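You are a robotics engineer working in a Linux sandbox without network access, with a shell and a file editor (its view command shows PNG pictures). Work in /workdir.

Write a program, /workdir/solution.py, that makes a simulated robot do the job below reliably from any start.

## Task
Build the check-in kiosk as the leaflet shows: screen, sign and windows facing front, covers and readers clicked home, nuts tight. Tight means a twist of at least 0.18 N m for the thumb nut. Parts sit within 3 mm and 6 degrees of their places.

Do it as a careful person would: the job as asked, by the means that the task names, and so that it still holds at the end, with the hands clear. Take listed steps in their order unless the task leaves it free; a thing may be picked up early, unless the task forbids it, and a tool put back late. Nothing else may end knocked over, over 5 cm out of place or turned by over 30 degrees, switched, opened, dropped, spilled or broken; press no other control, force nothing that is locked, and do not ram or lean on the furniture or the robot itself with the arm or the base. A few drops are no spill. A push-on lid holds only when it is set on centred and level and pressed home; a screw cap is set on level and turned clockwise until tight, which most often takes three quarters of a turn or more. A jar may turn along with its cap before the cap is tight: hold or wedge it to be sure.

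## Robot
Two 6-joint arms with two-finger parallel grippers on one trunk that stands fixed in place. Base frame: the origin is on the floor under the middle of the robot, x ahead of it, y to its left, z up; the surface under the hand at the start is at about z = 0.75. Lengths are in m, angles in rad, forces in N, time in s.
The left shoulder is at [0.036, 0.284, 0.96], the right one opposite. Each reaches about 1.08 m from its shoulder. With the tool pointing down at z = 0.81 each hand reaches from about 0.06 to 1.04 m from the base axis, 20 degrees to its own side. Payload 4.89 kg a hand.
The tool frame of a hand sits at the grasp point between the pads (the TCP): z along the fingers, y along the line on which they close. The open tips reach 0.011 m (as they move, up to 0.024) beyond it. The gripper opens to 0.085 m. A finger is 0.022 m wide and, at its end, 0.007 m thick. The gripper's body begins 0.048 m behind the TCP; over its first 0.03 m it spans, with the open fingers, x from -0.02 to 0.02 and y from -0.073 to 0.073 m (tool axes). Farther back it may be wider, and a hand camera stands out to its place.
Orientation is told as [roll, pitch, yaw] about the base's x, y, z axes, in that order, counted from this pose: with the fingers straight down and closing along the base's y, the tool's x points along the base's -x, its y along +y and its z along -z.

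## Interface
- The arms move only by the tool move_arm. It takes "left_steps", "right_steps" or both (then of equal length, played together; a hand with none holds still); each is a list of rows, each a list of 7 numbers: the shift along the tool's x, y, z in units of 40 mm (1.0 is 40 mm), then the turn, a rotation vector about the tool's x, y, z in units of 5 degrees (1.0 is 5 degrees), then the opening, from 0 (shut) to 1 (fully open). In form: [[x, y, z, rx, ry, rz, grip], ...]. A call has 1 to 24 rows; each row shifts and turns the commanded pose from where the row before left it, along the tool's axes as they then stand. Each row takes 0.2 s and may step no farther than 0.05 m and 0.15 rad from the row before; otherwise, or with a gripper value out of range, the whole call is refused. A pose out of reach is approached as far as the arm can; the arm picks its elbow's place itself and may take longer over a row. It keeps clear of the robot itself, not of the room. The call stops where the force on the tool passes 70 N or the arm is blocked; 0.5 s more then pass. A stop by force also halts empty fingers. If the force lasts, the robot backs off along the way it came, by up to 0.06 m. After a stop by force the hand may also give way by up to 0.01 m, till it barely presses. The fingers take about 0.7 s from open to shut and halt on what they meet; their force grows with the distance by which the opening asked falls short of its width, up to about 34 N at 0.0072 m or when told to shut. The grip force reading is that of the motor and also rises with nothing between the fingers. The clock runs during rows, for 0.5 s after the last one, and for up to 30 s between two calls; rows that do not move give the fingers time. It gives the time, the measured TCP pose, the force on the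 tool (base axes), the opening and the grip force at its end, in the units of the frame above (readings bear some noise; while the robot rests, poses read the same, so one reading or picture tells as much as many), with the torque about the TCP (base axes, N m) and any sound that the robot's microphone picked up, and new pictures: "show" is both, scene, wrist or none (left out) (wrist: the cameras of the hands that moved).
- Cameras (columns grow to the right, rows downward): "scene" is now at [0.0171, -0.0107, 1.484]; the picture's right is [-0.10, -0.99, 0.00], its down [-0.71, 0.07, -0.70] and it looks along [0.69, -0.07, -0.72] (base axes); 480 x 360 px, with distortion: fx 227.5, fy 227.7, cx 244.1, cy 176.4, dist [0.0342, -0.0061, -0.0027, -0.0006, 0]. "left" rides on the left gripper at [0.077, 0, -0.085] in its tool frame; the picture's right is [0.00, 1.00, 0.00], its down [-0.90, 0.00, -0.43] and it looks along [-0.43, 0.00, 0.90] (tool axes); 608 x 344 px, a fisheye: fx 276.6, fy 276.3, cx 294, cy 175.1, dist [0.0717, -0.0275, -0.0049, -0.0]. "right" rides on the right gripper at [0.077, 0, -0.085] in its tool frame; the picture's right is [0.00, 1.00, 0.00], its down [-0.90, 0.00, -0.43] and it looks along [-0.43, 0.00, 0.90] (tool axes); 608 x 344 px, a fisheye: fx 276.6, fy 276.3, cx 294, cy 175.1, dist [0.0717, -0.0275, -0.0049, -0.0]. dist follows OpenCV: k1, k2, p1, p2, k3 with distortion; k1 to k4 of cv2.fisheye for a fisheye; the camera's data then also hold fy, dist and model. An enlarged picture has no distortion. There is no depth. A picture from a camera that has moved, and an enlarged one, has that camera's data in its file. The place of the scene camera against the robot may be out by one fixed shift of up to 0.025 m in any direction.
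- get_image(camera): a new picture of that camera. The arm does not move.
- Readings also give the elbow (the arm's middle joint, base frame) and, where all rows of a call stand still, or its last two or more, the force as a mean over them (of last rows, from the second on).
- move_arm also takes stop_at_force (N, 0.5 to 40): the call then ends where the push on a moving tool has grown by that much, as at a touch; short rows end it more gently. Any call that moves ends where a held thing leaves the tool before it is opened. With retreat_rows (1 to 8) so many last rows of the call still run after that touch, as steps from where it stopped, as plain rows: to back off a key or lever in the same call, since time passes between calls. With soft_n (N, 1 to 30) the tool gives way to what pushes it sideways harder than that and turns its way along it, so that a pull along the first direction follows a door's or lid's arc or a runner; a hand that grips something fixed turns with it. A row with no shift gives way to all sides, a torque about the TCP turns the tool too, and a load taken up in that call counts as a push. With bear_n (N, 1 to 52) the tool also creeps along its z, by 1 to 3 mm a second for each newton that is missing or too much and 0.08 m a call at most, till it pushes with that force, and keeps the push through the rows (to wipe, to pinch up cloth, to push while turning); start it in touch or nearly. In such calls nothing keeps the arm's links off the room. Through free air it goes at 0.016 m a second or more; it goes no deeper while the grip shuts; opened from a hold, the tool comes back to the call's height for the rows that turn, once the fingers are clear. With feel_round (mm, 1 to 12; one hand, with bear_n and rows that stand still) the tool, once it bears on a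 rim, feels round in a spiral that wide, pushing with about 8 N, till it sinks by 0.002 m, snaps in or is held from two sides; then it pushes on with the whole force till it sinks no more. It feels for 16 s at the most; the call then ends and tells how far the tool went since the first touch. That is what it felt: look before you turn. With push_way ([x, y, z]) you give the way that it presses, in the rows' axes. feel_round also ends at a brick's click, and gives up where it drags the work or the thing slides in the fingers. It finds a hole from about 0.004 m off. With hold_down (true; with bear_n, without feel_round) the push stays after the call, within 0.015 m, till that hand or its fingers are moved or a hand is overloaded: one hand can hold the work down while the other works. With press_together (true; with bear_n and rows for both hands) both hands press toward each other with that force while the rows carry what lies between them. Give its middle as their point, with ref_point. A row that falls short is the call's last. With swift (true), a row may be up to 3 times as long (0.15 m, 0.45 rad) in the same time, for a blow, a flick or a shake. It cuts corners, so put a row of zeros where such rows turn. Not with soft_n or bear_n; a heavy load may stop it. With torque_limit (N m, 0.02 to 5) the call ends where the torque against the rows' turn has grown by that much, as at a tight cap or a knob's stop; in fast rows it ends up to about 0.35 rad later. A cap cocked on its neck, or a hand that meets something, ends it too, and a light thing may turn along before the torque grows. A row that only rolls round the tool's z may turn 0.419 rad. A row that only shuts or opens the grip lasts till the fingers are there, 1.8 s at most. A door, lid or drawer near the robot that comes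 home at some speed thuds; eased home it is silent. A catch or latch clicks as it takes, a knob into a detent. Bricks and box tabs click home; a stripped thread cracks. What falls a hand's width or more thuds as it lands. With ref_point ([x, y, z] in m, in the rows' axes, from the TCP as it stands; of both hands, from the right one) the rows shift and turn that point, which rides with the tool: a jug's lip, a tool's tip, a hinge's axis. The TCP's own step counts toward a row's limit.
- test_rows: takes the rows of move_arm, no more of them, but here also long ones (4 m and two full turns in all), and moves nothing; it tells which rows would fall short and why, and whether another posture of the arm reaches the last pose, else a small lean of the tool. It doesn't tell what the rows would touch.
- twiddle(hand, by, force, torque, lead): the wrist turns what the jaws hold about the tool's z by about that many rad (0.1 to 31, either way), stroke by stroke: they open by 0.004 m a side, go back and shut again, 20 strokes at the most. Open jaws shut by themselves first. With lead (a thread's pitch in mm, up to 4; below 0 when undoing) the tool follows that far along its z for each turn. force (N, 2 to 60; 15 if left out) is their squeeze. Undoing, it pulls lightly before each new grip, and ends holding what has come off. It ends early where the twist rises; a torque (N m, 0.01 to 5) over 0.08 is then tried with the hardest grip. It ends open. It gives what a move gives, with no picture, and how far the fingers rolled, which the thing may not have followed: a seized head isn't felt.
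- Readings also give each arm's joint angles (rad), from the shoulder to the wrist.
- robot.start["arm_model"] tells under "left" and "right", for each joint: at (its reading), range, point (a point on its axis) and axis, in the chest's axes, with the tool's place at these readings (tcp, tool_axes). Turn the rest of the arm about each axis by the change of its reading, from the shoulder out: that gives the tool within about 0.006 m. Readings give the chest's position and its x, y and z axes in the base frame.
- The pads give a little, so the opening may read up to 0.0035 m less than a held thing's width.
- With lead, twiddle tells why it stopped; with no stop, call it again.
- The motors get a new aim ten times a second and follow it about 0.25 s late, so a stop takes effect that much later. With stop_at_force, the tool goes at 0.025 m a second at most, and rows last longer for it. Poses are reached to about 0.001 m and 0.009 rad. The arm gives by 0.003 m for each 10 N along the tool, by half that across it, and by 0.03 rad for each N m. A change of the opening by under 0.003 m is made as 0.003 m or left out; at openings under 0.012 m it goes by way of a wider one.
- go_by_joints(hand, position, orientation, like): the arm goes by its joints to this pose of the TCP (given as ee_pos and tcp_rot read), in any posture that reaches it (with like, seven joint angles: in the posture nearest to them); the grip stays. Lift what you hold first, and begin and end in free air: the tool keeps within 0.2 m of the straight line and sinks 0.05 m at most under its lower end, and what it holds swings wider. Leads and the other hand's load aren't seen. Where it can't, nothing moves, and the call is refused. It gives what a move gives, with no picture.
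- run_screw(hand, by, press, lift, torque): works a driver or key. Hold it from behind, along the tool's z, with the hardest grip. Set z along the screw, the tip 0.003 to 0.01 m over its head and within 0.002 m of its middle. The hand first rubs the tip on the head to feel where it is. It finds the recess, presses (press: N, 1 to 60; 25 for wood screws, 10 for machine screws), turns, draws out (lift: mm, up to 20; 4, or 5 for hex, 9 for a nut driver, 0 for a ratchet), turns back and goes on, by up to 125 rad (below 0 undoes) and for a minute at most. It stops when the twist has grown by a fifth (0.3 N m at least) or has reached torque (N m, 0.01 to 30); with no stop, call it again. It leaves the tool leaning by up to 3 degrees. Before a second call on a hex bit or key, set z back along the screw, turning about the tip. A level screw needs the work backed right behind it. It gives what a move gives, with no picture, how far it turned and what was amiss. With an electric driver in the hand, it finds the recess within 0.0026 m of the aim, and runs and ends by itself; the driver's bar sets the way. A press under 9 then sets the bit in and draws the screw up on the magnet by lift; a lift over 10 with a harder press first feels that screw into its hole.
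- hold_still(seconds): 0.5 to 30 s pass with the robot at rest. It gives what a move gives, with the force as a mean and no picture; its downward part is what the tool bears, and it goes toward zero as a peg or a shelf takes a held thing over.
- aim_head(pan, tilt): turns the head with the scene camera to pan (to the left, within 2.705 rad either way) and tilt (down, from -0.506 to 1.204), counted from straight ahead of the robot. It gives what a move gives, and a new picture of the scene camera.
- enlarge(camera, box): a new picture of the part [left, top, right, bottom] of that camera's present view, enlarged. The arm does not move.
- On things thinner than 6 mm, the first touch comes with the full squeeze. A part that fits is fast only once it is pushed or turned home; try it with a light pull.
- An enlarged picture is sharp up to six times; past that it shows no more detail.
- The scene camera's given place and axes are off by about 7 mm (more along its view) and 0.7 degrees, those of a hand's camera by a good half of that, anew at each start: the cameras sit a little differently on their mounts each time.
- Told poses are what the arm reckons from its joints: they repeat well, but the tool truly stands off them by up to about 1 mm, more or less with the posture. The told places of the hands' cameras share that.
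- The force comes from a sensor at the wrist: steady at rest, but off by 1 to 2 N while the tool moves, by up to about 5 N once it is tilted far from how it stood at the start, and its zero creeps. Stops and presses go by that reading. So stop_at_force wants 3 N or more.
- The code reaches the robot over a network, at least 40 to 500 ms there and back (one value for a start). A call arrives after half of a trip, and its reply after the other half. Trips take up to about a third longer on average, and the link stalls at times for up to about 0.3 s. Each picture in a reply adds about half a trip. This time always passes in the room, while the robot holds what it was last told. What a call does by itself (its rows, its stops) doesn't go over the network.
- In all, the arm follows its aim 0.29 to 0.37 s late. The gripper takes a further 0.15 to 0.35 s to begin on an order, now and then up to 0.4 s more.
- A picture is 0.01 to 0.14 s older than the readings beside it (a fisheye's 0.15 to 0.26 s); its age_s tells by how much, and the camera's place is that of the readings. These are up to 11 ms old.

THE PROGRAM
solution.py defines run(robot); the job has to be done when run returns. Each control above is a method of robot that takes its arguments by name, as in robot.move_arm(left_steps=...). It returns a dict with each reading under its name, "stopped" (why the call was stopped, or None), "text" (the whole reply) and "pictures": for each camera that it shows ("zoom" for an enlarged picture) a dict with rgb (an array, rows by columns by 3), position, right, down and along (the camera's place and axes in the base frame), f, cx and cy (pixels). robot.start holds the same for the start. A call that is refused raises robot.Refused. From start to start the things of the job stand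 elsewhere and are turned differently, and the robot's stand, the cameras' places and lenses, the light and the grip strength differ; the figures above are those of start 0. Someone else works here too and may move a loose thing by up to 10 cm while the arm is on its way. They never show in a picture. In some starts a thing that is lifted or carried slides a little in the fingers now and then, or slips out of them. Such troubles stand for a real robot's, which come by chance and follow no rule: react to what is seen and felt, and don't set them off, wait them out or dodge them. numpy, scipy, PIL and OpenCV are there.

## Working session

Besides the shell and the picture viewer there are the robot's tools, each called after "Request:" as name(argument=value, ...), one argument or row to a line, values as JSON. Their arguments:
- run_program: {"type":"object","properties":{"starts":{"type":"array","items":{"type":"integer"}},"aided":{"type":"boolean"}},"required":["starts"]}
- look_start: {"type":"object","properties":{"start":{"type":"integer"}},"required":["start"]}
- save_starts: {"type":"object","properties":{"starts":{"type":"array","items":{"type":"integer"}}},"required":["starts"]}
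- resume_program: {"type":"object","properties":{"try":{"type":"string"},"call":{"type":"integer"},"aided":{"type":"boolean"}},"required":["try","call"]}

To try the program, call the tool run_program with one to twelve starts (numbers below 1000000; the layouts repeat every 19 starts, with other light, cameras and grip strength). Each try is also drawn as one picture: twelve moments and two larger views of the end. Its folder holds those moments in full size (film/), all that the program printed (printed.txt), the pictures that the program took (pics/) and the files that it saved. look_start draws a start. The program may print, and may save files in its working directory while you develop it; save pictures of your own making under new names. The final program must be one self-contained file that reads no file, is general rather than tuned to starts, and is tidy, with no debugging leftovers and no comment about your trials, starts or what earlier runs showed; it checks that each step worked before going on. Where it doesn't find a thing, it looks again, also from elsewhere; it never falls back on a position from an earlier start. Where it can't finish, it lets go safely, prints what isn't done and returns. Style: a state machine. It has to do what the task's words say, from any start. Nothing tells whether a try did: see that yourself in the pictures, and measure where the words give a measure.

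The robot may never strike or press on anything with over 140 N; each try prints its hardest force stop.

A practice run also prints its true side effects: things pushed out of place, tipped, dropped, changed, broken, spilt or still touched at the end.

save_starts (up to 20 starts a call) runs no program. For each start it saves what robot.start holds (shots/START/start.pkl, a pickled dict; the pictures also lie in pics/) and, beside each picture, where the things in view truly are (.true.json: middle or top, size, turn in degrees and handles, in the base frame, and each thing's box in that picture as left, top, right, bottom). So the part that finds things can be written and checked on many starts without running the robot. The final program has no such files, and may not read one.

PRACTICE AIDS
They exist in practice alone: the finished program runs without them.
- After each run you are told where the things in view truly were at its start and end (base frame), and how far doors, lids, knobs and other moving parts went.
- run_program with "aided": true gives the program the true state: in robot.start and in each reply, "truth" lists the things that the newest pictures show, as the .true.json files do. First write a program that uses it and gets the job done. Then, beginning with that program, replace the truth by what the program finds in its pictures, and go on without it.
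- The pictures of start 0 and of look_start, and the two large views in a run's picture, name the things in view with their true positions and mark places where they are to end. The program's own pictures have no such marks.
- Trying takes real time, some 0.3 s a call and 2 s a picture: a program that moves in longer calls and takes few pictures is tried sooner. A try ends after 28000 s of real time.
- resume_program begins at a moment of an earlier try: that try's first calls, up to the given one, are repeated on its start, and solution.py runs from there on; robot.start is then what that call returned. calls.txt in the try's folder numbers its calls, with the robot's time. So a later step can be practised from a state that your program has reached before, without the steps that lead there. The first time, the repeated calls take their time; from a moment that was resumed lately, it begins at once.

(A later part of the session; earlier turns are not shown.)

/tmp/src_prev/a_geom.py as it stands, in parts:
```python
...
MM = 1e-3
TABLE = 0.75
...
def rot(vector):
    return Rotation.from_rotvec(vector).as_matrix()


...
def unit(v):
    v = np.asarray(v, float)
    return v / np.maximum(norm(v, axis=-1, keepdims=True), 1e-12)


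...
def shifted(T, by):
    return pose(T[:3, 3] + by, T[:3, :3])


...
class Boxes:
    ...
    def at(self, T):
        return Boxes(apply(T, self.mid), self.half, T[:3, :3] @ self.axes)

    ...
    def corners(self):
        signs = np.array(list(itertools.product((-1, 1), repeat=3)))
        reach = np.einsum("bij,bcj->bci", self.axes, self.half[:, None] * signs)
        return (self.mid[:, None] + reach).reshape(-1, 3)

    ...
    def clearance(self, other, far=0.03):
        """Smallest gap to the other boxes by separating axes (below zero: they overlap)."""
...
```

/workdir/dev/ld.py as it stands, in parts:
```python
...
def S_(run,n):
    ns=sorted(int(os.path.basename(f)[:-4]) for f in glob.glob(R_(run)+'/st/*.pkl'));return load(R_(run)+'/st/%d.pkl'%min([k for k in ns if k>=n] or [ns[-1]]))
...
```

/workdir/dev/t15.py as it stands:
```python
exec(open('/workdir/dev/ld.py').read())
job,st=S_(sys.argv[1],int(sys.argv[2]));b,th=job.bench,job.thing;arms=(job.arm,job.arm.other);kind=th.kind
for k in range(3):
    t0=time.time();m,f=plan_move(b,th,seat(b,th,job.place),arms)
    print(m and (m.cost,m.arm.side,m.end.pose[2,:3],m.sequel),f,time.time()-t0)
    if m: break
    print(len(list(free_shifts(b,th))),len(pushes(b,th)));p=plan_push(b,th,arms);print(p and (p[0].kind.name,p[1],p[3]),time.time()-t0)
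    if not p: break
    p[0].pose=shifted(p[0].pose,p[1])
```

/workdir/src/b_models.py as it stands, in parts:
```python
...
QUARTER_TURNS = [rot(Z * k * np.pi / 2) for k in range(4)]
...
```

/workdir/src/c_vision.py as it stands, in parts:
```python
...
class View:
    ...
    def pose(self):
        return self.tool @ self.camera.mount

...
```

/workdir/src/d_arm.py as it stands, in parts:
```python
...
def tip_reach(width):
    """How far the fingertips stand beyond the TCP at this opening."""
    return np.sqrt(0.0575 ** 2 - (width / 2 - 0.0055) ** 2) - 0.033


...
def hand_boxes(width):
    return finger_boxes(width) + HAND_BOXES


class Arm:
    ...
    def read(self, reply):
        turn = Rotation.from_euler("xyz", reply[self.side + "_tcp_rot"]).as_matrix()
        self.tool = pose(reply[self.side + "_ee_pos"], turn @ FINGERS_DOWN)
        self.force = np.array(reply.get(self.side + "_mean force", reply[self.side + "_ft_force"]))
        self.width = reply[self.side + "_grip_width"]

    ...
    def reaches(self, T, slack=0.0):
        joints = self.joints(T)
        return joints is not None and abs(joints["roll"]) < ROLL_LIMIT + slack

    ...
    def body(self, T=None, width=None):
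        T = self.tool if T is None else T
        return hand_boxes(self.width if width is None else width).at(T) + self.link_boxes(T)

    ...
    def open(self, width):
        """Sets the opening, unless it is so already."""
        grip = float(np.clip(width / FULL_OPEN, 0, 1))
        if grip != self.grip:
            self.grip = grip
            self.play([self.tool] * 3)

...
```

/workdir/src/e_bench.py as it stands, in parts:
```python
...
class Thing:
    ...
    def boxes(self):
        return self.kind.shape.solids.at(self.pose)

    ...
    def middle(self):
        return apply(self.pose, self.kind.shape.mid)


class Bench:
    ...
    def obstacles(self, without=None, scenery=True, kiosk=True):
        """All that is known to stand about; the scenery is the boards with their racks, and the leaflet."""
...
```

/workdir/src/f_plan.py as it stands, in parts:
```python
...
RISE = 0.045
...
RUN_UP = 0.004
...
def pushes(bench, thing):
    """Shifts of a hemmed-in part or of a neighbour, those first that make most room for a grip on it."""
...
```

```bash
cd /workdir; cat > dev/t28.py <<'E'
exec(open('/workdir/dev/ld.py').read())
job,st=S_('055_start82',767);b,th=job.bench,job.thing;arms=(job.arm,job.arm.other);kind=th.kind
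np.set_printoptions(precision=4,suppress=True)
others=b.obstacles(th)
ps=pushes(b,th);print(len(ps));print([tuple((p[1][:2]*1e3).round().astype(int).tolist()) for p in ps])
mover=th
for _,shift in ps[6:10]:
    heights = mover.boxes.corners()[:, 2]
    hand, way = hand_boxes(0), unit(shift)
    leans = [0 * Z] + [axis * lean for lean in (0.4, -0.4, 0.7, -0.7) for axis in (np.cross(Z, way), way)]
    best=[]
    for li,lean in enumerate(leans):
      for aside in (0,3,-3):
        for z in (heights.min() + 2.5 * MM, mover.middle[2] - 4 * MM, heights.max() - 7 * MM,heights.min()+5*MM,heights.min()+7*MM):
          for ti,turn in enumerate(QUARTER_TURNS):
            point=(*mover.middle[:2], z) + aside * MM * np.cross(Z, unit(shift))
            axes = rot(lean) @ np.c_[way, np.cross(way, Z), -Z] @ turn
            first = pose(point, axes) @ pose(-tip_reach(0) * Z)
            while (room := hand.at(first).clearance(mover.boxes)) < RUN_UP:
                first = shifted(first, way * min(room - RUN_UP, -MM))
            stroke = list(np.linspace(RISE * Z, 0 * Z, 3))+list(np.linspace(0 * Z, shift + RUN_UP * way, 8))
            arm=arms[0]
            r=[arm.body(shifted(first,by),0).clearance(others) for by in stroke]
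            best.append((min(r),li,aside,round(z-TABLE,4),ti,int(np.argmin(r)),all(arm.reaches(shifted(first,by),-0.1) for by in stroke)))
    print(shift);[print('  ',x) for x in sorted(best,reverse=True)[:8]]
E
NOVIEWS=1 OMP_NUM_THREADS=1 timeout 500 python dev/t28.py; sed -n 1,171p src/d_arm.py
```

```text
19
[(-90, 8), (-100, 8), (-110, 9), (-80, 7), (-120, 10), (-130, 11), (-70, 6), (-60, 5), (-50, 4), (-40, 3), (-30, 3), (-29, -9), (-105, -33), (-19, -6), (-20, 2), (-95, -30), (120, -10), (130, -11), (140, -12)]
[-0.0698  0.0059  0.    ]
   (np.float64(0.002211879030175191), 4, 3, np.float64(0.0067), 2, 10, False)
   (np.float64(0.002211879030175163), 4, 3, np.float64(0.0067), 0, 10, True)
   (np.float64(0.0015628202066878577), 4, 3, np.float64(0.0047), 2, 2, False)
   (np.float64(0.0015628202066878577), 4, 3, np.float64(0.0047), 0, 2, True)
   (np.float64(-0.0003485341275205881), 4, 3, np.float64(0.0047), 3, 10, True)
   (np.float64(-0.0003521566357225773), 4, 3, np.float64(0.0067), 3, 10, True)
   (np.float64(-0.00040822761445757916), 8, 3, np.float64(0.0067), 3, 2, True)
   (np.float64(-0.00040822761445757916), 8, 3, np.float64(0.0067), 1, 2, True)
[-0.0598  0.0051  0.    ]
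   (np.float64(0.0035628202066878556), 4, 3, np.float64(0.0067), 2, 2, False)
   (np.float64(0.0035628202066878556), 4, 3, np.float64(0.0067), 0, 2, True)
   (np.float64(0.0015628202066878577), 4, 3, np.float64(0.0047), 2, 2, False)
   (np.float64(0.0015628202066878577), 4, 3, np.float64(0.0047), 0, 2, True)
   (np.float64(0.001286789155901022), 4, 3, np.float64(0.0067), 3, 10, True)
   (np.float64(0.0008950187404723456), 4, 0, np.float64(0.0047), 2, 10, False)
   (np.float64(0.0008950187404723178), 4, 0, np.float64(0.0047), 0, 10, True)
   (np.float64(0.0008913962322704119), 4, 0, np.float64(0.0067), 2, 10, False)
[-0.0498  0.0042  0.    ]
   (np.float64(0.0035628202066878556), 4, 3, np.float64(0.0067), 2, 2, False)
   (np.float64(0.0035628202066878556), 4, 3, np.float64(0.0067), 0, 2, True)
   (np.float64(0.0025303420238940943), 4, 0, np.float64(0.0067), 2, 10, False)
   (np.float64(0.0025303420238940665), 4, 0, np.float64(0.0067), 0, 10, True)
   (np.float64(0.002394565179761915), 4, 3, np.float64(0.0067), 3, 2, True)
   (np.float64(0.0015628202066878577), 4, 3, np.float64(0.0047), 2, 2, False)
   (np.float64(0.0015628202066878577), 4, 3, np.float64(0.0047), 0, 2, True)
   (np.float64(0.0015628202066878577), 4, 0, np.float64(0.0047), 2, 2, False)
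[-0.0399  0.0034  0.    ]
   (np.float64(0.0035628202066878556), 4, 3, np.float64(0.0067), 2, 2, False)
   (np.float64(0.0035628202066878556), 4, 3, np.float64(0.0067), 0, 2, True)
   (np.float64(0.0035628202066878556), 4, 0, np.float64(0.0067), 2, 2, False)
   (np.float64(0.0035628202066878556), 4, 0, np.float64(0.0067), 0, 2, True)
   (np.float64(0.002394565179761915), 4, 3, np.float64(0.0067), 3, 2, True)
   (np.float64(0.0015628202066878575), 4, 3, np.float64(0.0047), 0, 2, True)
   (np.float64(0.0015628202066878575), 4, 0, np.float64(0.0047), 0, 2, True)
   (np.float64(0.0015628202066878538), 4, 3, np.float64(0.0047), 2, 2, False)


# ---------------------------------------------------------------- the arms

FULL_OPEN = 0.085
UPPER_ARM, FOREARM, WRIST_SIDE, WRIST_LINK, HAND = 0.425, 0.392, 0.134, 0.1, 0.242
ROLL_LIMIT = 2.98


def tip_reach(width):
    """How far the fingertips stand beyond the TCP at this opening."""
    return np.sqrt(0.0575 ** 2 - (width / 2 - 0.0055) ** 2) - 0.033


def finger_boxes(width):
    half, tip = width / 2, tip_reach(width)
    rows = [((0, half + 0.004, tip - 0.0055), (0.011, 0.004, 0.0055)),
            ((0, half + 0.0075, tip - 0.0245), (0.011, 0.0075, 0.0135)),
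            ((0, half + 0.016, tip - 0.052), (0.019, 0.016, 0.014)),
            ((0, 0.033 + half / 8, -0.07), (0.02, 0.033 + half / 8, 0.026))]
    mids = np.array([m for m, _ in rows])
    return Boxes(np.r_[mids, mids * (1, -1, 1)], [h for _, h in rows] * 2)


def bar(start, end, radius, side):
    along = unit(end - start)
    side = unit(side - along * (side @ along))
    return Boxes((start + end) / 2, (radius, radius, norm(end - start) / 2),
                 np.c_[side, np.cross(along, side), along][None])


HAND_BOXES = (Boxes([(0, 0, -0.17), (-0.04, 0, -0.1)], [(0.04, 0.04, 0.08), (0.014, 0.02, 0.025)])
              + Boxes((0, 0, -0.015), (0.016, 0.016, 0.016)).at(CAMERA)
              + bar(np.array([0.03, 0, -0.12]), np.array([0.08, 0, -0.1]), 0.008, Y))


def hand_boxes(width):
    return finger_boxes(width) + HAND_BOXES


class Arm:
    """One arm: its kinematics, its latest readings and its camera."""

    def __init__(self, robot, side):
        self.robot, self.side = robot, side
        self.mirror = np.array([1.0, 1.0 if side == "right" else -1.0, 1.0])
        first_joint = robot.start["arm_model"][side]["point"][0]
        self.shoulder = np.add(robot.start["chest position"], first_joint)
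        self.lens = robot.start["pictures"][side]
        self.camera = Camera()
        self.parked = pose(np.array([0.36, -0.56, 1.12]) * self.mirror, FINGERS_DOWN)
        self.grip = 1.0
        self.heard = ""
        self.other = None
        self.read(robot.start)

    def read(self, reply):
        turn = Rotation.from_euler("xyz", reply[self.side + "_tcp_rot"]).as_matrix()
        self.tool = pose(reply[self.side + "_ee_pos"], turn @ FINGERS_DOWN)
        self.force = np.array(reply.get(self.side + "_mean force", reply[self.side + "_ft_force"]))
        self.width = reply[self.side + "_grip_width"]

    def joints(self, T):
        """The elbow-up posture for a tool pose, or None where there is none."""
        x, z = T[:3, 0] * self.mirror, T[:3, 2] * self.mirror
        wrist = (T[:3, 3] - self.shoulder) * self.mirror - HAND * z
        out = np.hypot(wrist[0], wrist[1])
        if out < 0.25:
            return None
        pan = np.arctan2(wrist[1], wrist[0]) - np.arcsin(WRIST_SIDE / out)
        ahead, side = np.array([np.cos(pan), np.sin(pan), 0]), np.array([-np.sin(pan), np.cos(pan), 0])
        link = unit(np.cross(z, side))
        end = wrist - WRIST_LINK * link - WRIST_SIDE * side
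        stretch = norm(end)
        if not 0.25 < stretch < UPPER_ARM + FOREARM - 0.006 or abs(z @ side) > 0.93:
            return None
        bend = np.arccos((UPPER_ARM ** 2 + stretch ** 2 - FOREARM ** 2) / (2 * UPPER_ARM * stretch))
        rise = np.arctan2(end[2], end @ ahead) + bend
        elbow = UPPER_ARM * (np.cos(rise) * ahead + np.sin(rise) * Z)
        roll = np.arctan2(-x @ np.cross(z, link), -x @ link) * self.mirror[1]
        points = np.array([elbow, end, wrist]) * self.mirror + self.shoulder
        return dict(roll=roll, stretch=stretch, points=points, side=side * self.mirror,
                    link=link * self.mirror)

    def reaches(self, T, slack=0.0):
        joints = self.joints(T)
        return joints is not None and abs(joints["roll"]) < ROLL_LIMIT + slack

    def link_boxes(self, T):
        """The solids of the arm above the hand, for a tool pose."""
        joints = self.joints(T)
        if joints is None:
            return Boxes()
        (elbow, end, wrist), side, link = joints["points"], joints["side"], joints["link"]
        return (bar(self.shoulder + 0.138 * side, elbow + 0.138 * side, 0.06, side)
                + bar(elbow - 0.06 * side, elbow + 0.2 * side, 0.06, Z)
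                + bar(elbow, end, 0.048, side)
                + bar(end - 0.06 * side, end + 0.1 * side, 0.042, link)
                + bar(wrist - 0.16 * link, wrist, 0.042, side)
                + bar(wrist - 0.06 * T[:3, 2], wrist + 0.05 * T[:3, 2], 0.042, link))

    def body(self, T=None, width=None):
        T = self.tool if T is None else T
        return hand_boxes(self.width if width is None else width).at(T) + self.link_boxes(T)

    def line(self, A, B, step=0.045):
        """Poses from A to B, rolling the way round that the wrist's range allows."""
        lean = swing(A[:3, 2], B[:3, 2])
        twist = rotvec((rot(lean) @ A[:3, :3]).T @ B[:3, :3])[2]
        first, last = self.joints(A), self.joints(B)
        if first and last:
            twist += 2 * np.pi * np.round((last["roll"] - first["roll"] - twist) / (2 * np.pi))
        way = B[:3, 3] - A[:3, 3]
        count = int(np.ceil(max(norm(way) / step, np.hypot(norm(lean), twist) / 0.135, 1)))
        return [pose(A[:3, 3] + way * s, rot(lean * s) @ A[:3, :3] @ rot(Z * twist * s))
                for s in np.arange(1, count + 1) / count]

    def call(self, name, **arguments):
        reply = getattr(self.robot, name)(**arguments)
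        self.read(reply)
        self.other.read(reply)
        self.heard += reply.get("heard") or ""
        return reply

    def play(self, path, **options):
        """Runs through the poses, from where the tool now is; ends early at a stop."""
        rows = []
        for A, B in zip([self.tool] + path, path):
            step = inv(A) @ B
            row = [*step[:3, 3] / 0.04, *np.degrees(rotvec(step[:3, :3])) / 5, self.grip]
            rows.append([round(float(v), 5) for v in row])
        for start in range(0, len(rows), 24):
            reply = self.call("move_arm", **{self.side + "_steps": rows[start:start + 24]}, **options)
            if reply["stopped"]:
                break
        return reply

    def go(self, *poses, step=0.045, rest=2, **options):
        """Moves in straight lines through the poses, and rests there for so many rows."""
        path = []
        for A, B in zip((self.tool,) + poses, poses):
            path += [A] * bool(path) + self.line(A, B, step)
        return self.play(path + [path[-1]] * rest, **options)

    def open(self, width):
        """Sets the opening, unless it is so already."""
        grip = float(np.clip(width / FULL_OPEN, 0, 1))
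        if grip != self.grip:
            self.grip = grip
            self.play([self.tool] * 3)

    def aim(self, target, distance, yaw, lean, above=0.15):
        """The tool pose whose camera sees the target along a ray leaning from straight down."""
        ray = CAMERA[:3, :3] @ (0, -np.sin(above), np.cos(above))
        axes = rot(Z * yaw) @ FINGERS_DOWN @ rot(Y * (np.arctan2(-ray[0], ray[2]) - lean))
        return pose(target - axes @ (ray * distance + CAMERA[:3, 3]), axes)

    def look(self, target, radius):
        """An enlarged picture of the ball round the target."""
        local = apply(inv(self.tool @ self.camera.mount), target)
        off = angle(local, Z)
        bent = off * (1 + sum(k * off ** (2 * i + 2) for i, k in enumerate(self.lens["dist"][:4])))
        middle = np.array([self.lens["cx"], self.lens["cy"]]) + self.lens["f"] * bent * unit(local[:2])
        size = np.array(self.lens["rgb"].shape[1::-1])
        middle = np.clip(middle, 30, size - 30)
        half = np.minimum(max(self.lens["f"] * np.arctan(radius / norm(local)), 40),
                          np.minimum(middle, size - middle))
        box = [int(v) for v in (*(middle - half), *(middle + half))]
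        picture = self.robot.enlarge(camera=self.side, box=box)["pictures"]["zoom"]
        fingers = finger_boxes(self.width).grown(0.002).at(self.tool)
        return View(picture, self.tool, self.camera, fingers + self.other.body())
```

```bash
cd /workdir; python - <<'E'
p='src/f_plan.py';s=open(p).read()
old="""        heights = mover.boxes.corners()[:, 2]
        points = [(*mover.middle[:2], z) + aside * MM * np.cross(Z, unit(shift)) for aside in (0, 3, -3)
                  for z in (heights.min() + 2.5 * MM, mover.middle[2] - 4 * MM, heights.max() - 7 * MM)]
"""
new="""        foot, top = np.sort(mover.boxes.corners()[:, 2])[[0, -1]]
        points = [(*mover.middle[:2], z) + aside * MM * np.cross(Z, unit(shift)) for aside in (0, 3, -3)
                  for z in (foot + 2.5 * MM, max(mover.middle[2] - 4 * MM, foot + 4.5 * MM), top - 7 * MM)]
"""
assert old in s
open(p,'w').write(s.replace(old,new))
E
./dev.sh "RESUME=('055_start82',767)"; NOVIEWS=1 OMP_NUM_THREADS=1 timeout 500 python dev/t15.py 055_start82 767; cat dev/dbg.py
```

```text
None False 18.620944499969482
64 19
('stylus', array([-0.07 ,  0.006,  0.   ]), array([[-0.996,  0.078,  0.033,  0.591],
       [ 0.084,  0.918,  0.388, -0.268],
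       [ 0.   ,  0.389, -0.921,  0.777],
       [ 0.   ,  0.   ,  0.   ,  1.   ]])) 26.759196519851685
(np.float64(2.83817705489808), 'right', array([0.   , 0.659, 0.752]), <__main__.Move object at 0x7f6feb30ecb0>) False 21.67933225631714


# ---- development harness
import pickle, os, time, io, sys, traceback
np.set_printoptions(precision=3, suppress=True, linewidth=220)
G = globals()
def log(*a):
    print(*a, file=open('log.txt', 'a'))
def _ids():
    ids = {id(v): ('g', k) for k, v in G.items() if isinstance(v, (Kind,)) or (isinstance(v, type) and v.__module__ == __name__)}
    ids.update({id(p): ('p', i) for i, p in enumerate(LEAFLET_STEPS)})
    ids.update({id(b[0]): ('b', i) for i, b in enumerate(BOARDS)})
    ids.update({id(s): ('s', s.name) for s in State})
    return ids
def dump(obj, f):
    ids = _ids()
    class P(pickle.Pickler):
        def persistent_id(self, o):
            if isinstance(o, Proxy): return ('r', 0)
            if isinstance(o, View): return ('v', o.file, o.camera.side)
            return ids.get(id(o))
    P(open(f, 'wb')).dump(obj)
def load(f, robot=None):
    pend = []
    class U(pickle.Unpickler):
        def persistent_load(self, k):
            if k[0] == 'v':
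                v = loadview(k[1]); pend.append((v, k[2])); return v
            return {'g': lambda: G[k[1]], 'p': lambda: LEAFLET_STEPS[k[1]], 'b': lambda: BOARDS[k[1]][0], 's': lambda: State.__members__.get(k[1], State.DONE), 'r': lambda: robot}[k[0]]()
    job, state = U(open(f, 'rb')).load()
    if 'first_views' not in job.__dict__:
        d = os.path.dirname(os.path.dirname(f)) + '/vw/'; job.first_views = [loadview(d + '%d.pkl' % n) for n in sorted(int(x[:-4]) for x in os.listdir(d))[:32] if n < 110]
        pend += [(v, v.camera.side) for v in job.first_views]
    if 'fixtures' in job.bench.__dict__: job.bench.leaflet = job.bench.__dict__.pop('fixtures')[1:]
    if job.bench.boards and job.bench.__dict__.get('safe_ground') is None: job.bench.mark_ground()
    for t in job.bench.loose + [job.thing] * (job.thing is not None): t.__dict__.setdefault('fumbles', []); t.__dict__.setdefault('felt', False); t.__dict__.setdefault('jams', [])
    for v, side in pend: v.camera = [a for a in job.arms if a.side == side][0].camera
    return job, state
def loadview(f):
    d = pickle.load(open(f, 'rb')); c = Camera(); c.mount, c.plate, c.side = d['mount'], d['plate'], d['side']
    d['rgb'] = cv2.imdecode(d['png'], 1)
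    v = View(d, d['tool'], c, Boxes(*d['fingers'])); v.file = f; v.truth = d.get('truth'); return v
class Proxy:
    def __init__(s, robot, n=0): s.r, s.n, s.start, s.truth, s.t, s.state = robot, n, robot.start, None, 0, None; s.Refused = robot.Refused
    def __getattr__(s, name):
        def f(**k):
            r = getattr(s.r, name)(**k); s.n += 1; s.truth = r.get('truth') or s.truth; s.t = r.get('t', s.t)
            open('texts.txt', 'a').write('#%d %s %s\n%s\n' % (s.n, name, {a: (b if 'steps' not in a else len(b)) for a, b in k.items()}, r['text']))
            if name != 'enlarge':
                side = k.get('hand') or ('left' if 'left_steps' in k else 'right')
                if s.state in VERBOSE or r['stopped'] or r.get('heard'):
                    h = job_.height() * 1e3 if job_.held is not None and job_.move is not None and s.state not in ('GRASP','CARRY','LIFT') else np.nan
                    log('    #%d %s %s h=%.1f F=%s M=%s w=%.1f %s %s' % (s.n, name[:4], ','.join('%s=%s' % (a, b) for a, b in k.items() if a in ('stop_at_force', 'bear_n', 'feel_round', 'soft_n', 'by')),
                          h + (r[side + '_ee_pos'][2] - [a for a in job_.arms if a.side == side][0].tool[2, 3]) * 1e3, np.round(r.get(side + '_mean force', r[side + '_ft_force']), 1), np.round(r[side + '_moment'], 2), r[side + '_grip_width'] * 1e3, str(r['stopped'] or '').replace('stopped in row ', '').replace('the force on the tool changed by as much as was asked; the commanded pose now lies on the row', 'TOUCH')[:60], r.get('heard') or ''))
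            return r
        return f
_look = Arm.look
def look_(self, *a, **k):
    v = _look(self, *a, **k); os.makedirs('vw', exist_ok=True); v.file = os.path.abspath('vw/%d.pkl' % self.robot.n); self.camera.side = self.side
    pickle.dump(dict(png=cv2.imencode('.png', v.rgb)[1], f=v.f, cx=v.centre[0] + .5, cy=v.centre[1] + .5, tool=v.tool, mount=self.camera.mount, plate=self.camera.plate, side=self.side,
                     fingers=(v.fingers.mid, v.fingers.half, v.fingers.axes), truth=self.robot.truth), open(v.file, 'wb'))
    audit(self, v)
    return v
TRUE = {'power pack': 'power pack', 'ballast block': 'ballast block', 'post': 'frame post', 'sill': 'tablet sill', 'tablet': 'check-in tablet', 'rail': 'frame rail', 'sign': 'header sign', 'orange reader': 'ticket scanner', 'blue reader': 'card reader'}
seen_at = {}; events = []
def audit(arm, v, held=False):
    truth = arm.robot.truth or []; job = job_
    if held:
        T = v.tool @ job.held; m = apply(T, job.thing.kind.shape.mid); ts = [t for t in truth if t['name'] == TRUE.get(job.thing.kind.name, job.thing.kind.name)]
        if ts:
            t = min(ts, key=lambda t: norm(m - t['centre'])); e = (t['centre'] - m) @ v.tool[:3, :3] * 1e3; tilt = np.degrees(np.arccos(np.clip(T[2, 2], -1, 1)))
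            if norm(e) > 2.5 or abs(tilt - t['tilt']) % 176 > 3.6:
                events.append('%d OFF %s %s tilt %d/%d' % (arm.robot.n, job.thing.kind.name, e.round(1), tilt, t['tilt'])); log('    ' + events[-1])
    for t in truth:
        name = t['name']
        if job.thing is not None and name == TRUE.get(job.thing.kind.name, job.thing.kind.name) and (arm.robot.state not in ('LOOK', 'APPROACH') or job.visits[State.GRASP]): seen_at.setdefault(name, []).append(t['centre']); continue
        if name in seen_at and min(norm(np.subtract(t['centre'], c)) for c in seen_at[name]) > .004 and len(seen_at[name]) > (name in ('ballast block', 'frame post', 'thumb nut') or 'board' in name):
            events.append('%d MOVED %s %s from %s' % (arm.robot.n, name, t['centre'], seen_at[name][-1])); log('    ' + events[-1])
        if t['centre'] not in seen_at.setdefault(name, []): seen_at[name].append(t['centre'])
Arm.look = look_
def d6(A, B):
    return '%s %s' % (np.round((B[:3, 3] - A[:3, 3]) * 1e3, 1), np.round(np.degrees(rotvec(B[:3, :3] @ A[:3, :3].T)), 1))
_follow = Job.follow
def follow_(self, views):
    was = self.held; _follow(self, views); sh = self.thing.kind.shape; o = self.bench.obstacles(self.thing); M = pose(sh.mid); tool = self.arm.tool
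    log('    follow', ' '.join('%.2f>%.2f/%d' % (agreement(sh, tool @ was, [v], o)[0], *agreement(sh, tool @ self.held, [v], o)) for v in views), d6(was @ M, self.held @ M),
        'kiosk', ' '.join('%.2f/%d' % agreement(self.bench.kiosk, self.bench.base, [v], self.load(self.arm).at(tool)) for v in views))
    audit(self.arm, views[0], True)
Job.follow = follow_
_in_place = Job.in_place
def in_place_(self):
    r = _in_place(self); M = pose(self.thing.kind.shape.mid); goal = self.bench.base @ self.place.pose
    log('    in_place', r, d6(min(goal @ self.thing.kind.same, key=lambda T: gap(T, self.thing.pose)[1]) @ M, self.thing.pose @ M)); return r
Job.in_place = in_place_
def run(robot):
    try: run_(robot)
    except Exception: print('CRASH', ''.join(traceback.format_exc().splitlines(True)[-7:])[-700:])
def run_(robot):
    global job_, RESUME, UNTIL, DROPS
    os.makedirs('st', exist_ok=True)
    if isinstance(RESUME, list):
        def off(r):
            j = load('/workdir/runs/%s/st/%d.pkl' % r[0][:2])[0]; return sum(norm(a.tool[:3, 3] - robot.start[a.side + '_ee_pos']) for a in j.arms)
        r = min(RESUME, key=off); RESUME, UNTIL = r[:2]; DROPS = r[2] if len(r) > 2 else {}
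    if RESUME:
        proxy = Proxy(robot, RESUME[1]); job, state = load('/workdir/runs/%s/st/%d.pkl' % RESUME[:2], proxy)
        if len(RESUME) > 2: state = State[RESUME[2]]
    else:
        proxy = Proxy(robot); job, state = Job(proxy), State.SURVEY
    for o, k, v in ((job, 'lost_at', None), (job, 'home', False), (job, 'free', job.arms[0].force), (job, 'sweeps', 0), (job, 'leads', []), (job, 'robot', proxy), (job, 'misfits', 0), (job.arms[0], 'heard', ''), (job.arms[1], 'heard', '')): o.__dict__.setdefault(k, v)
    if job.move is not None: job.move.__dict__.setdefault('sequel', None)
    if NUDGE: job.bench.base = shifted(job.bench.base, NUDGE[:3]) @ turned(Z, NUDGE[3])
    job_ = job; t0 = time.time(); c0 = time.process_time(); trail = []
    while state is not State.DONE:
        if not os.path.exists('st/%d.pkl' % proxy.n): dump((job, state), 'st/%d.pkl' % proxy.n)
        if state is State.NEXT and len(job.bench.fitted) >= UNTIL: break
        if state.name in STOP: break
        if state.name in FORCE: state = State[FORCE.pop(state.name)]
        proxy.state = state.name; n = proxy.n; held, base = job.held, job.bench.base; thing = job.thing; was = thing.pose if thing else None
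        if state is State.CARRY and job.held is not None and DROPS and job.place.kind.name in DROPS: drop(job, DROPS.pop(job.place.kind.name))
        if state is State.CARRY and job.held is not None and job.holding() and job.place not in dropped and CHANCE:
            dropped.append(job.place); rng = np.random.default_rng([SEED, len(job.bench.fitted), int(abs(job.bench.base[1, 3]) * 1e2)])
            if rng.random() < CHANCE.get(job.place.kind.name, CHANCE['']): casual(job, rng)
        if state is State.ALIGN and ASIDE and job.place not in asided and job.holding():
            asided.append(job.place)
            if np.random.default_rng([SEED, 7, len(job.bench.fitted), int(abs(job.bench.base[1, 3]) * 1e2)]).random() < ASIDE: state = job.set_aside(); events.append('aside ' + job.place.kind.name[:6]); log('    ASIDE')
        new = job.step(state); note = ''
        if state is State.NEXT and job.place: note = '==== %s t=%d real=%d cpu=%d' % (job.place.kind.name, proxy.t, time.time() - t0, time.process_time() - c0)
        if state is State.PLAN and job.move: note = '%s cost %.1f w %d tilt %d %d final %s' % (job.move.arm.side, job.move.cost, job.move.width * 1e3, *[np.degrees(angle(T[:3, 2], -Z)) for T in (job.move.pick, job.move.put)], job.final) + (' HAND' if job.move.sequel else '')
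        if state in (State.LOOK, State.APPROACH) and thing and new is not State.SEARCH: note = d6(shifted(was, was[:3, :3] @ thing.kind.shape.mid), shifted(thing.pose, thing.pose[:3, :3] @ thing.kind.shape.mid))
        if state is State.SEARCH and job.thing: note = 'found %s up %s' % (job.thing.middle.round(3), job.thing.pose[2, :3])
        if base is not None and job.bench.base is not None and base is not job.bench.base: note += ' base ' + d6(base, job.bench.base)
        log('%d %s %s' % (n, state.name, note)); trail.append(state.name[:2] if state is not State.NEXT else '\n%d %s' % (n, job.place.kind.name if job.place else ''))
        state = new
    usual = ('LO PL AP GR CA AL EN PR RE CH ', 'LO PL AP GR CA AL EN TI CH ', 'LO PL AP GR CA AL TH PR RE CH ', ' ', 'LO PL AP GR CA LA LO PL AP GR CA AL EN PR RE CH ')
    usual += tuple(u.replace('LO PL AP GR CA ', 'LO PL AP GR CA ' + r, 1) for u in usual for r in ('LO PL AP GR CA ', 'SE LO PL AP GR CA '))
    print([x for x in ' '.join(trail).split('\n') if ' '.join(w for w in x.split(' ') if w.isupper() or not w).replace('LO PL LO', 'LO').replace('GR LI CA', 'GR CA') not in usual and not x.endswith(' FI')][1:])
    print([e for e in events if 'MOVED' not in e][:16], [e for e in events if 'MOVED' in e][:4])
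    print('END t=%d real=%d cpu=%d' % (proxy.t, time.time() - t0, time.process_time() - c0))
def drop(job, how):
    # lets the part go on purpose: how = (share of the way to its place, roll about its length in degrees, height or None)
    arm = job.arm; rng = np.random.default_rng(SEED + arm.robot.n); s, roll, low = how or (rng.uniform(0.15, 0.95), rng.uniform(-25, 25), None)
    job.park(arm.other); goal = job.target(job.move.end.rise)
    p = arm.tool[:3, 3] * (1 - s) + goal[:3, 3] * s; p[0] = max(p[0], job.bench.base[0, 3] - .09)
    for z, sign in itertools.product(np.arange(low or max(arm.tool[2, 3], goal[2, 3]), 1.25, 0.02), (1, -1)):
        axes = (arm.tool if s < .5 else goal)[:3, :3]; T = pose((*p[:2], z), rot(axes @ (job.held[:3, 0] if not job.thing.kind.round else Y) * np.radians(roll * sign)) @ axes)
        if arm.reaches(T) and arm.reaches(backed_off(T)) and (hand_boxes(FULL_OPEN) + job.load(arm)).at(T).clearance(job.obstacles(arm)) > 0.012 and job.travel(arm, T): break
    arm.open(job.move.width + 0.02)
    if abs(roll) > 25 and not job.thing.kind.round: arm.go(backed_off(arm.tool) @ turned(Z, 0), step=0.03); arm.go(pose(arm.tool[:3, 3] + .05 * Z, axes))
    arm.open(0); log('    DROPPED at', arm.tool[:3, 3].round(3), s, roll)
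def casual(job, rng):
    arm = job.arm; job.park(arm.other); up = way_up(job.move.pick); u = rng.random() if U is None else U
    if u < .6: arm.go(shifted(job.move.pick, up * max(job.move.start.rise * (u < .3), rng.uniform(0.005, 0.12))) if u < .45 else shifted(arm.tool, up * .01), step=.01)
    else:
        corners = plan_path(arm, job.target(job.move.end.rise), job.obstacles(arm), job.load(arm)) or [arm.tool]
        path = [T for A, B in zip([arm.tool] + corners, corners) for T in arm.line(A, B, .02)]
        arm.play(path[:int(len(path) * rng.uniform(.3, 1)) + 1])
    arm.open(job.move.width + 0.02); arm.open(0); log('    DROPPED at', arm.tool[:3, 3].round(3)); events.append('drop ' + job.place.kind.name[:6])
ASIDE = 0; asided = []; NUDGE = None; STOP = (); U = None; dropped = []; CHANCE = {}; FORCE = {}
DROPS = {}; SEED = 0
RESUME = None; UNTIL = 99; VERBOSE = ('PUSH', 'DRAG', 'HAND_OVER', 'ENTER', 'PRESS', 'TIGHTEN', 'THREAD')
```

Request:
resume_program(
  try="055_start82",
  call=767,
  aided=true,
)

```text
start 82: the program ran to its end; ended at 2288 s after 54 calls; force stops 0; side effects: none; picture: runs/056_start82/film.png
truly, at the start (base frame, m): kiosk base middle [0.58, -0.104, 0.772], turned -85.0 degrees; ballast block middle [0.6, -0.479, 0.774], turned 153.0 degrees; ballast block middle [0.573, -0.548, 0.771], turned 120.0 degrees; power pack middle [0.406, -0.511, 0.774], turned -9.0 degrees; frame post middle [0.615, 0.308, 0.845], turned -90.0 degrees; frame post middle [0.615, 0.116, 0.845], turned -90.0 degrees; tablet sill middle [0.51, 0.181, 0.767], turned 85.0 degrees; check-in tablet middle [0.68, 0.212, 0.811], turned -90.0 degrees; frame rail middle [0.553, 0.212, 0.769], turned -90.0 degrees; header sign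 middle [0.615, 0.212, 0.782], turned -90.0 degrees; label roll middle [0.527, -0.613, 0.764], turned -54.0 degrees; stylus holder middle [0.706, -0.341, 0.779], turned -65.0 degrees; stylus middle [0.672, -0.338, 0.806], turned -91.0 degrees; ballast cover middle [0.435, 0.212, 0.777], turned -90.0 degrees; thumb nut middle [0.447, -0.367, 0.766], turned -91.0 degrees; thumb nut middle [0.447, -0.458, 0.766], turned 5.0 degrees
truly, at the end (base frame, m): kiosk base middle [0.58, -0.104, 0.772], turned -85.0 degrees; ballast block middle [0.642, -0.029, 0.779], turned -86.0 degrees; ballast block middle [0.653, -0.168, 0.779], turned -85.0 degrees; frame post middle [0.588, -0.195, 0.85], turned 95.0 degrees; frame post middle [0.572, -0.013, 0.85], turned -85.0 degrees; tablet sill middle [0.58, -0.104, 0.8], turned -85.0 degrees; check-in tablet middle [0.58, -0.104, 0.86], turned -85.0 degrees; frame rail middle [0.58, -0.104, 0.925], turned -85.0 degrees; header sign middle [0.58, -0.104, 0.949], turned -85.0 degrees; label roll middle [0.507, -0.016, 0.783], turned -11.0 degrees; stylus holder middle [0.523, -0.209, 0.784], turned 95.0 degrees; stylus middle [0.524, -0.21, 0.815], turned -11.0 degrees; ballast cover middle [0.648, -0.099, 0.782], turned -85.0 degrees; thumb nut middle [0.572, -0.013, 0.933], turned -64.0 degrees; thumb nut middle [0.588, -0.195, 0.934], turned 145.0 degrees; printer cover middle [0.507, -0.016, 0.784], turned -85.0 degrees
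[]
[] []
END t=2288 real=120 cpu=54
```

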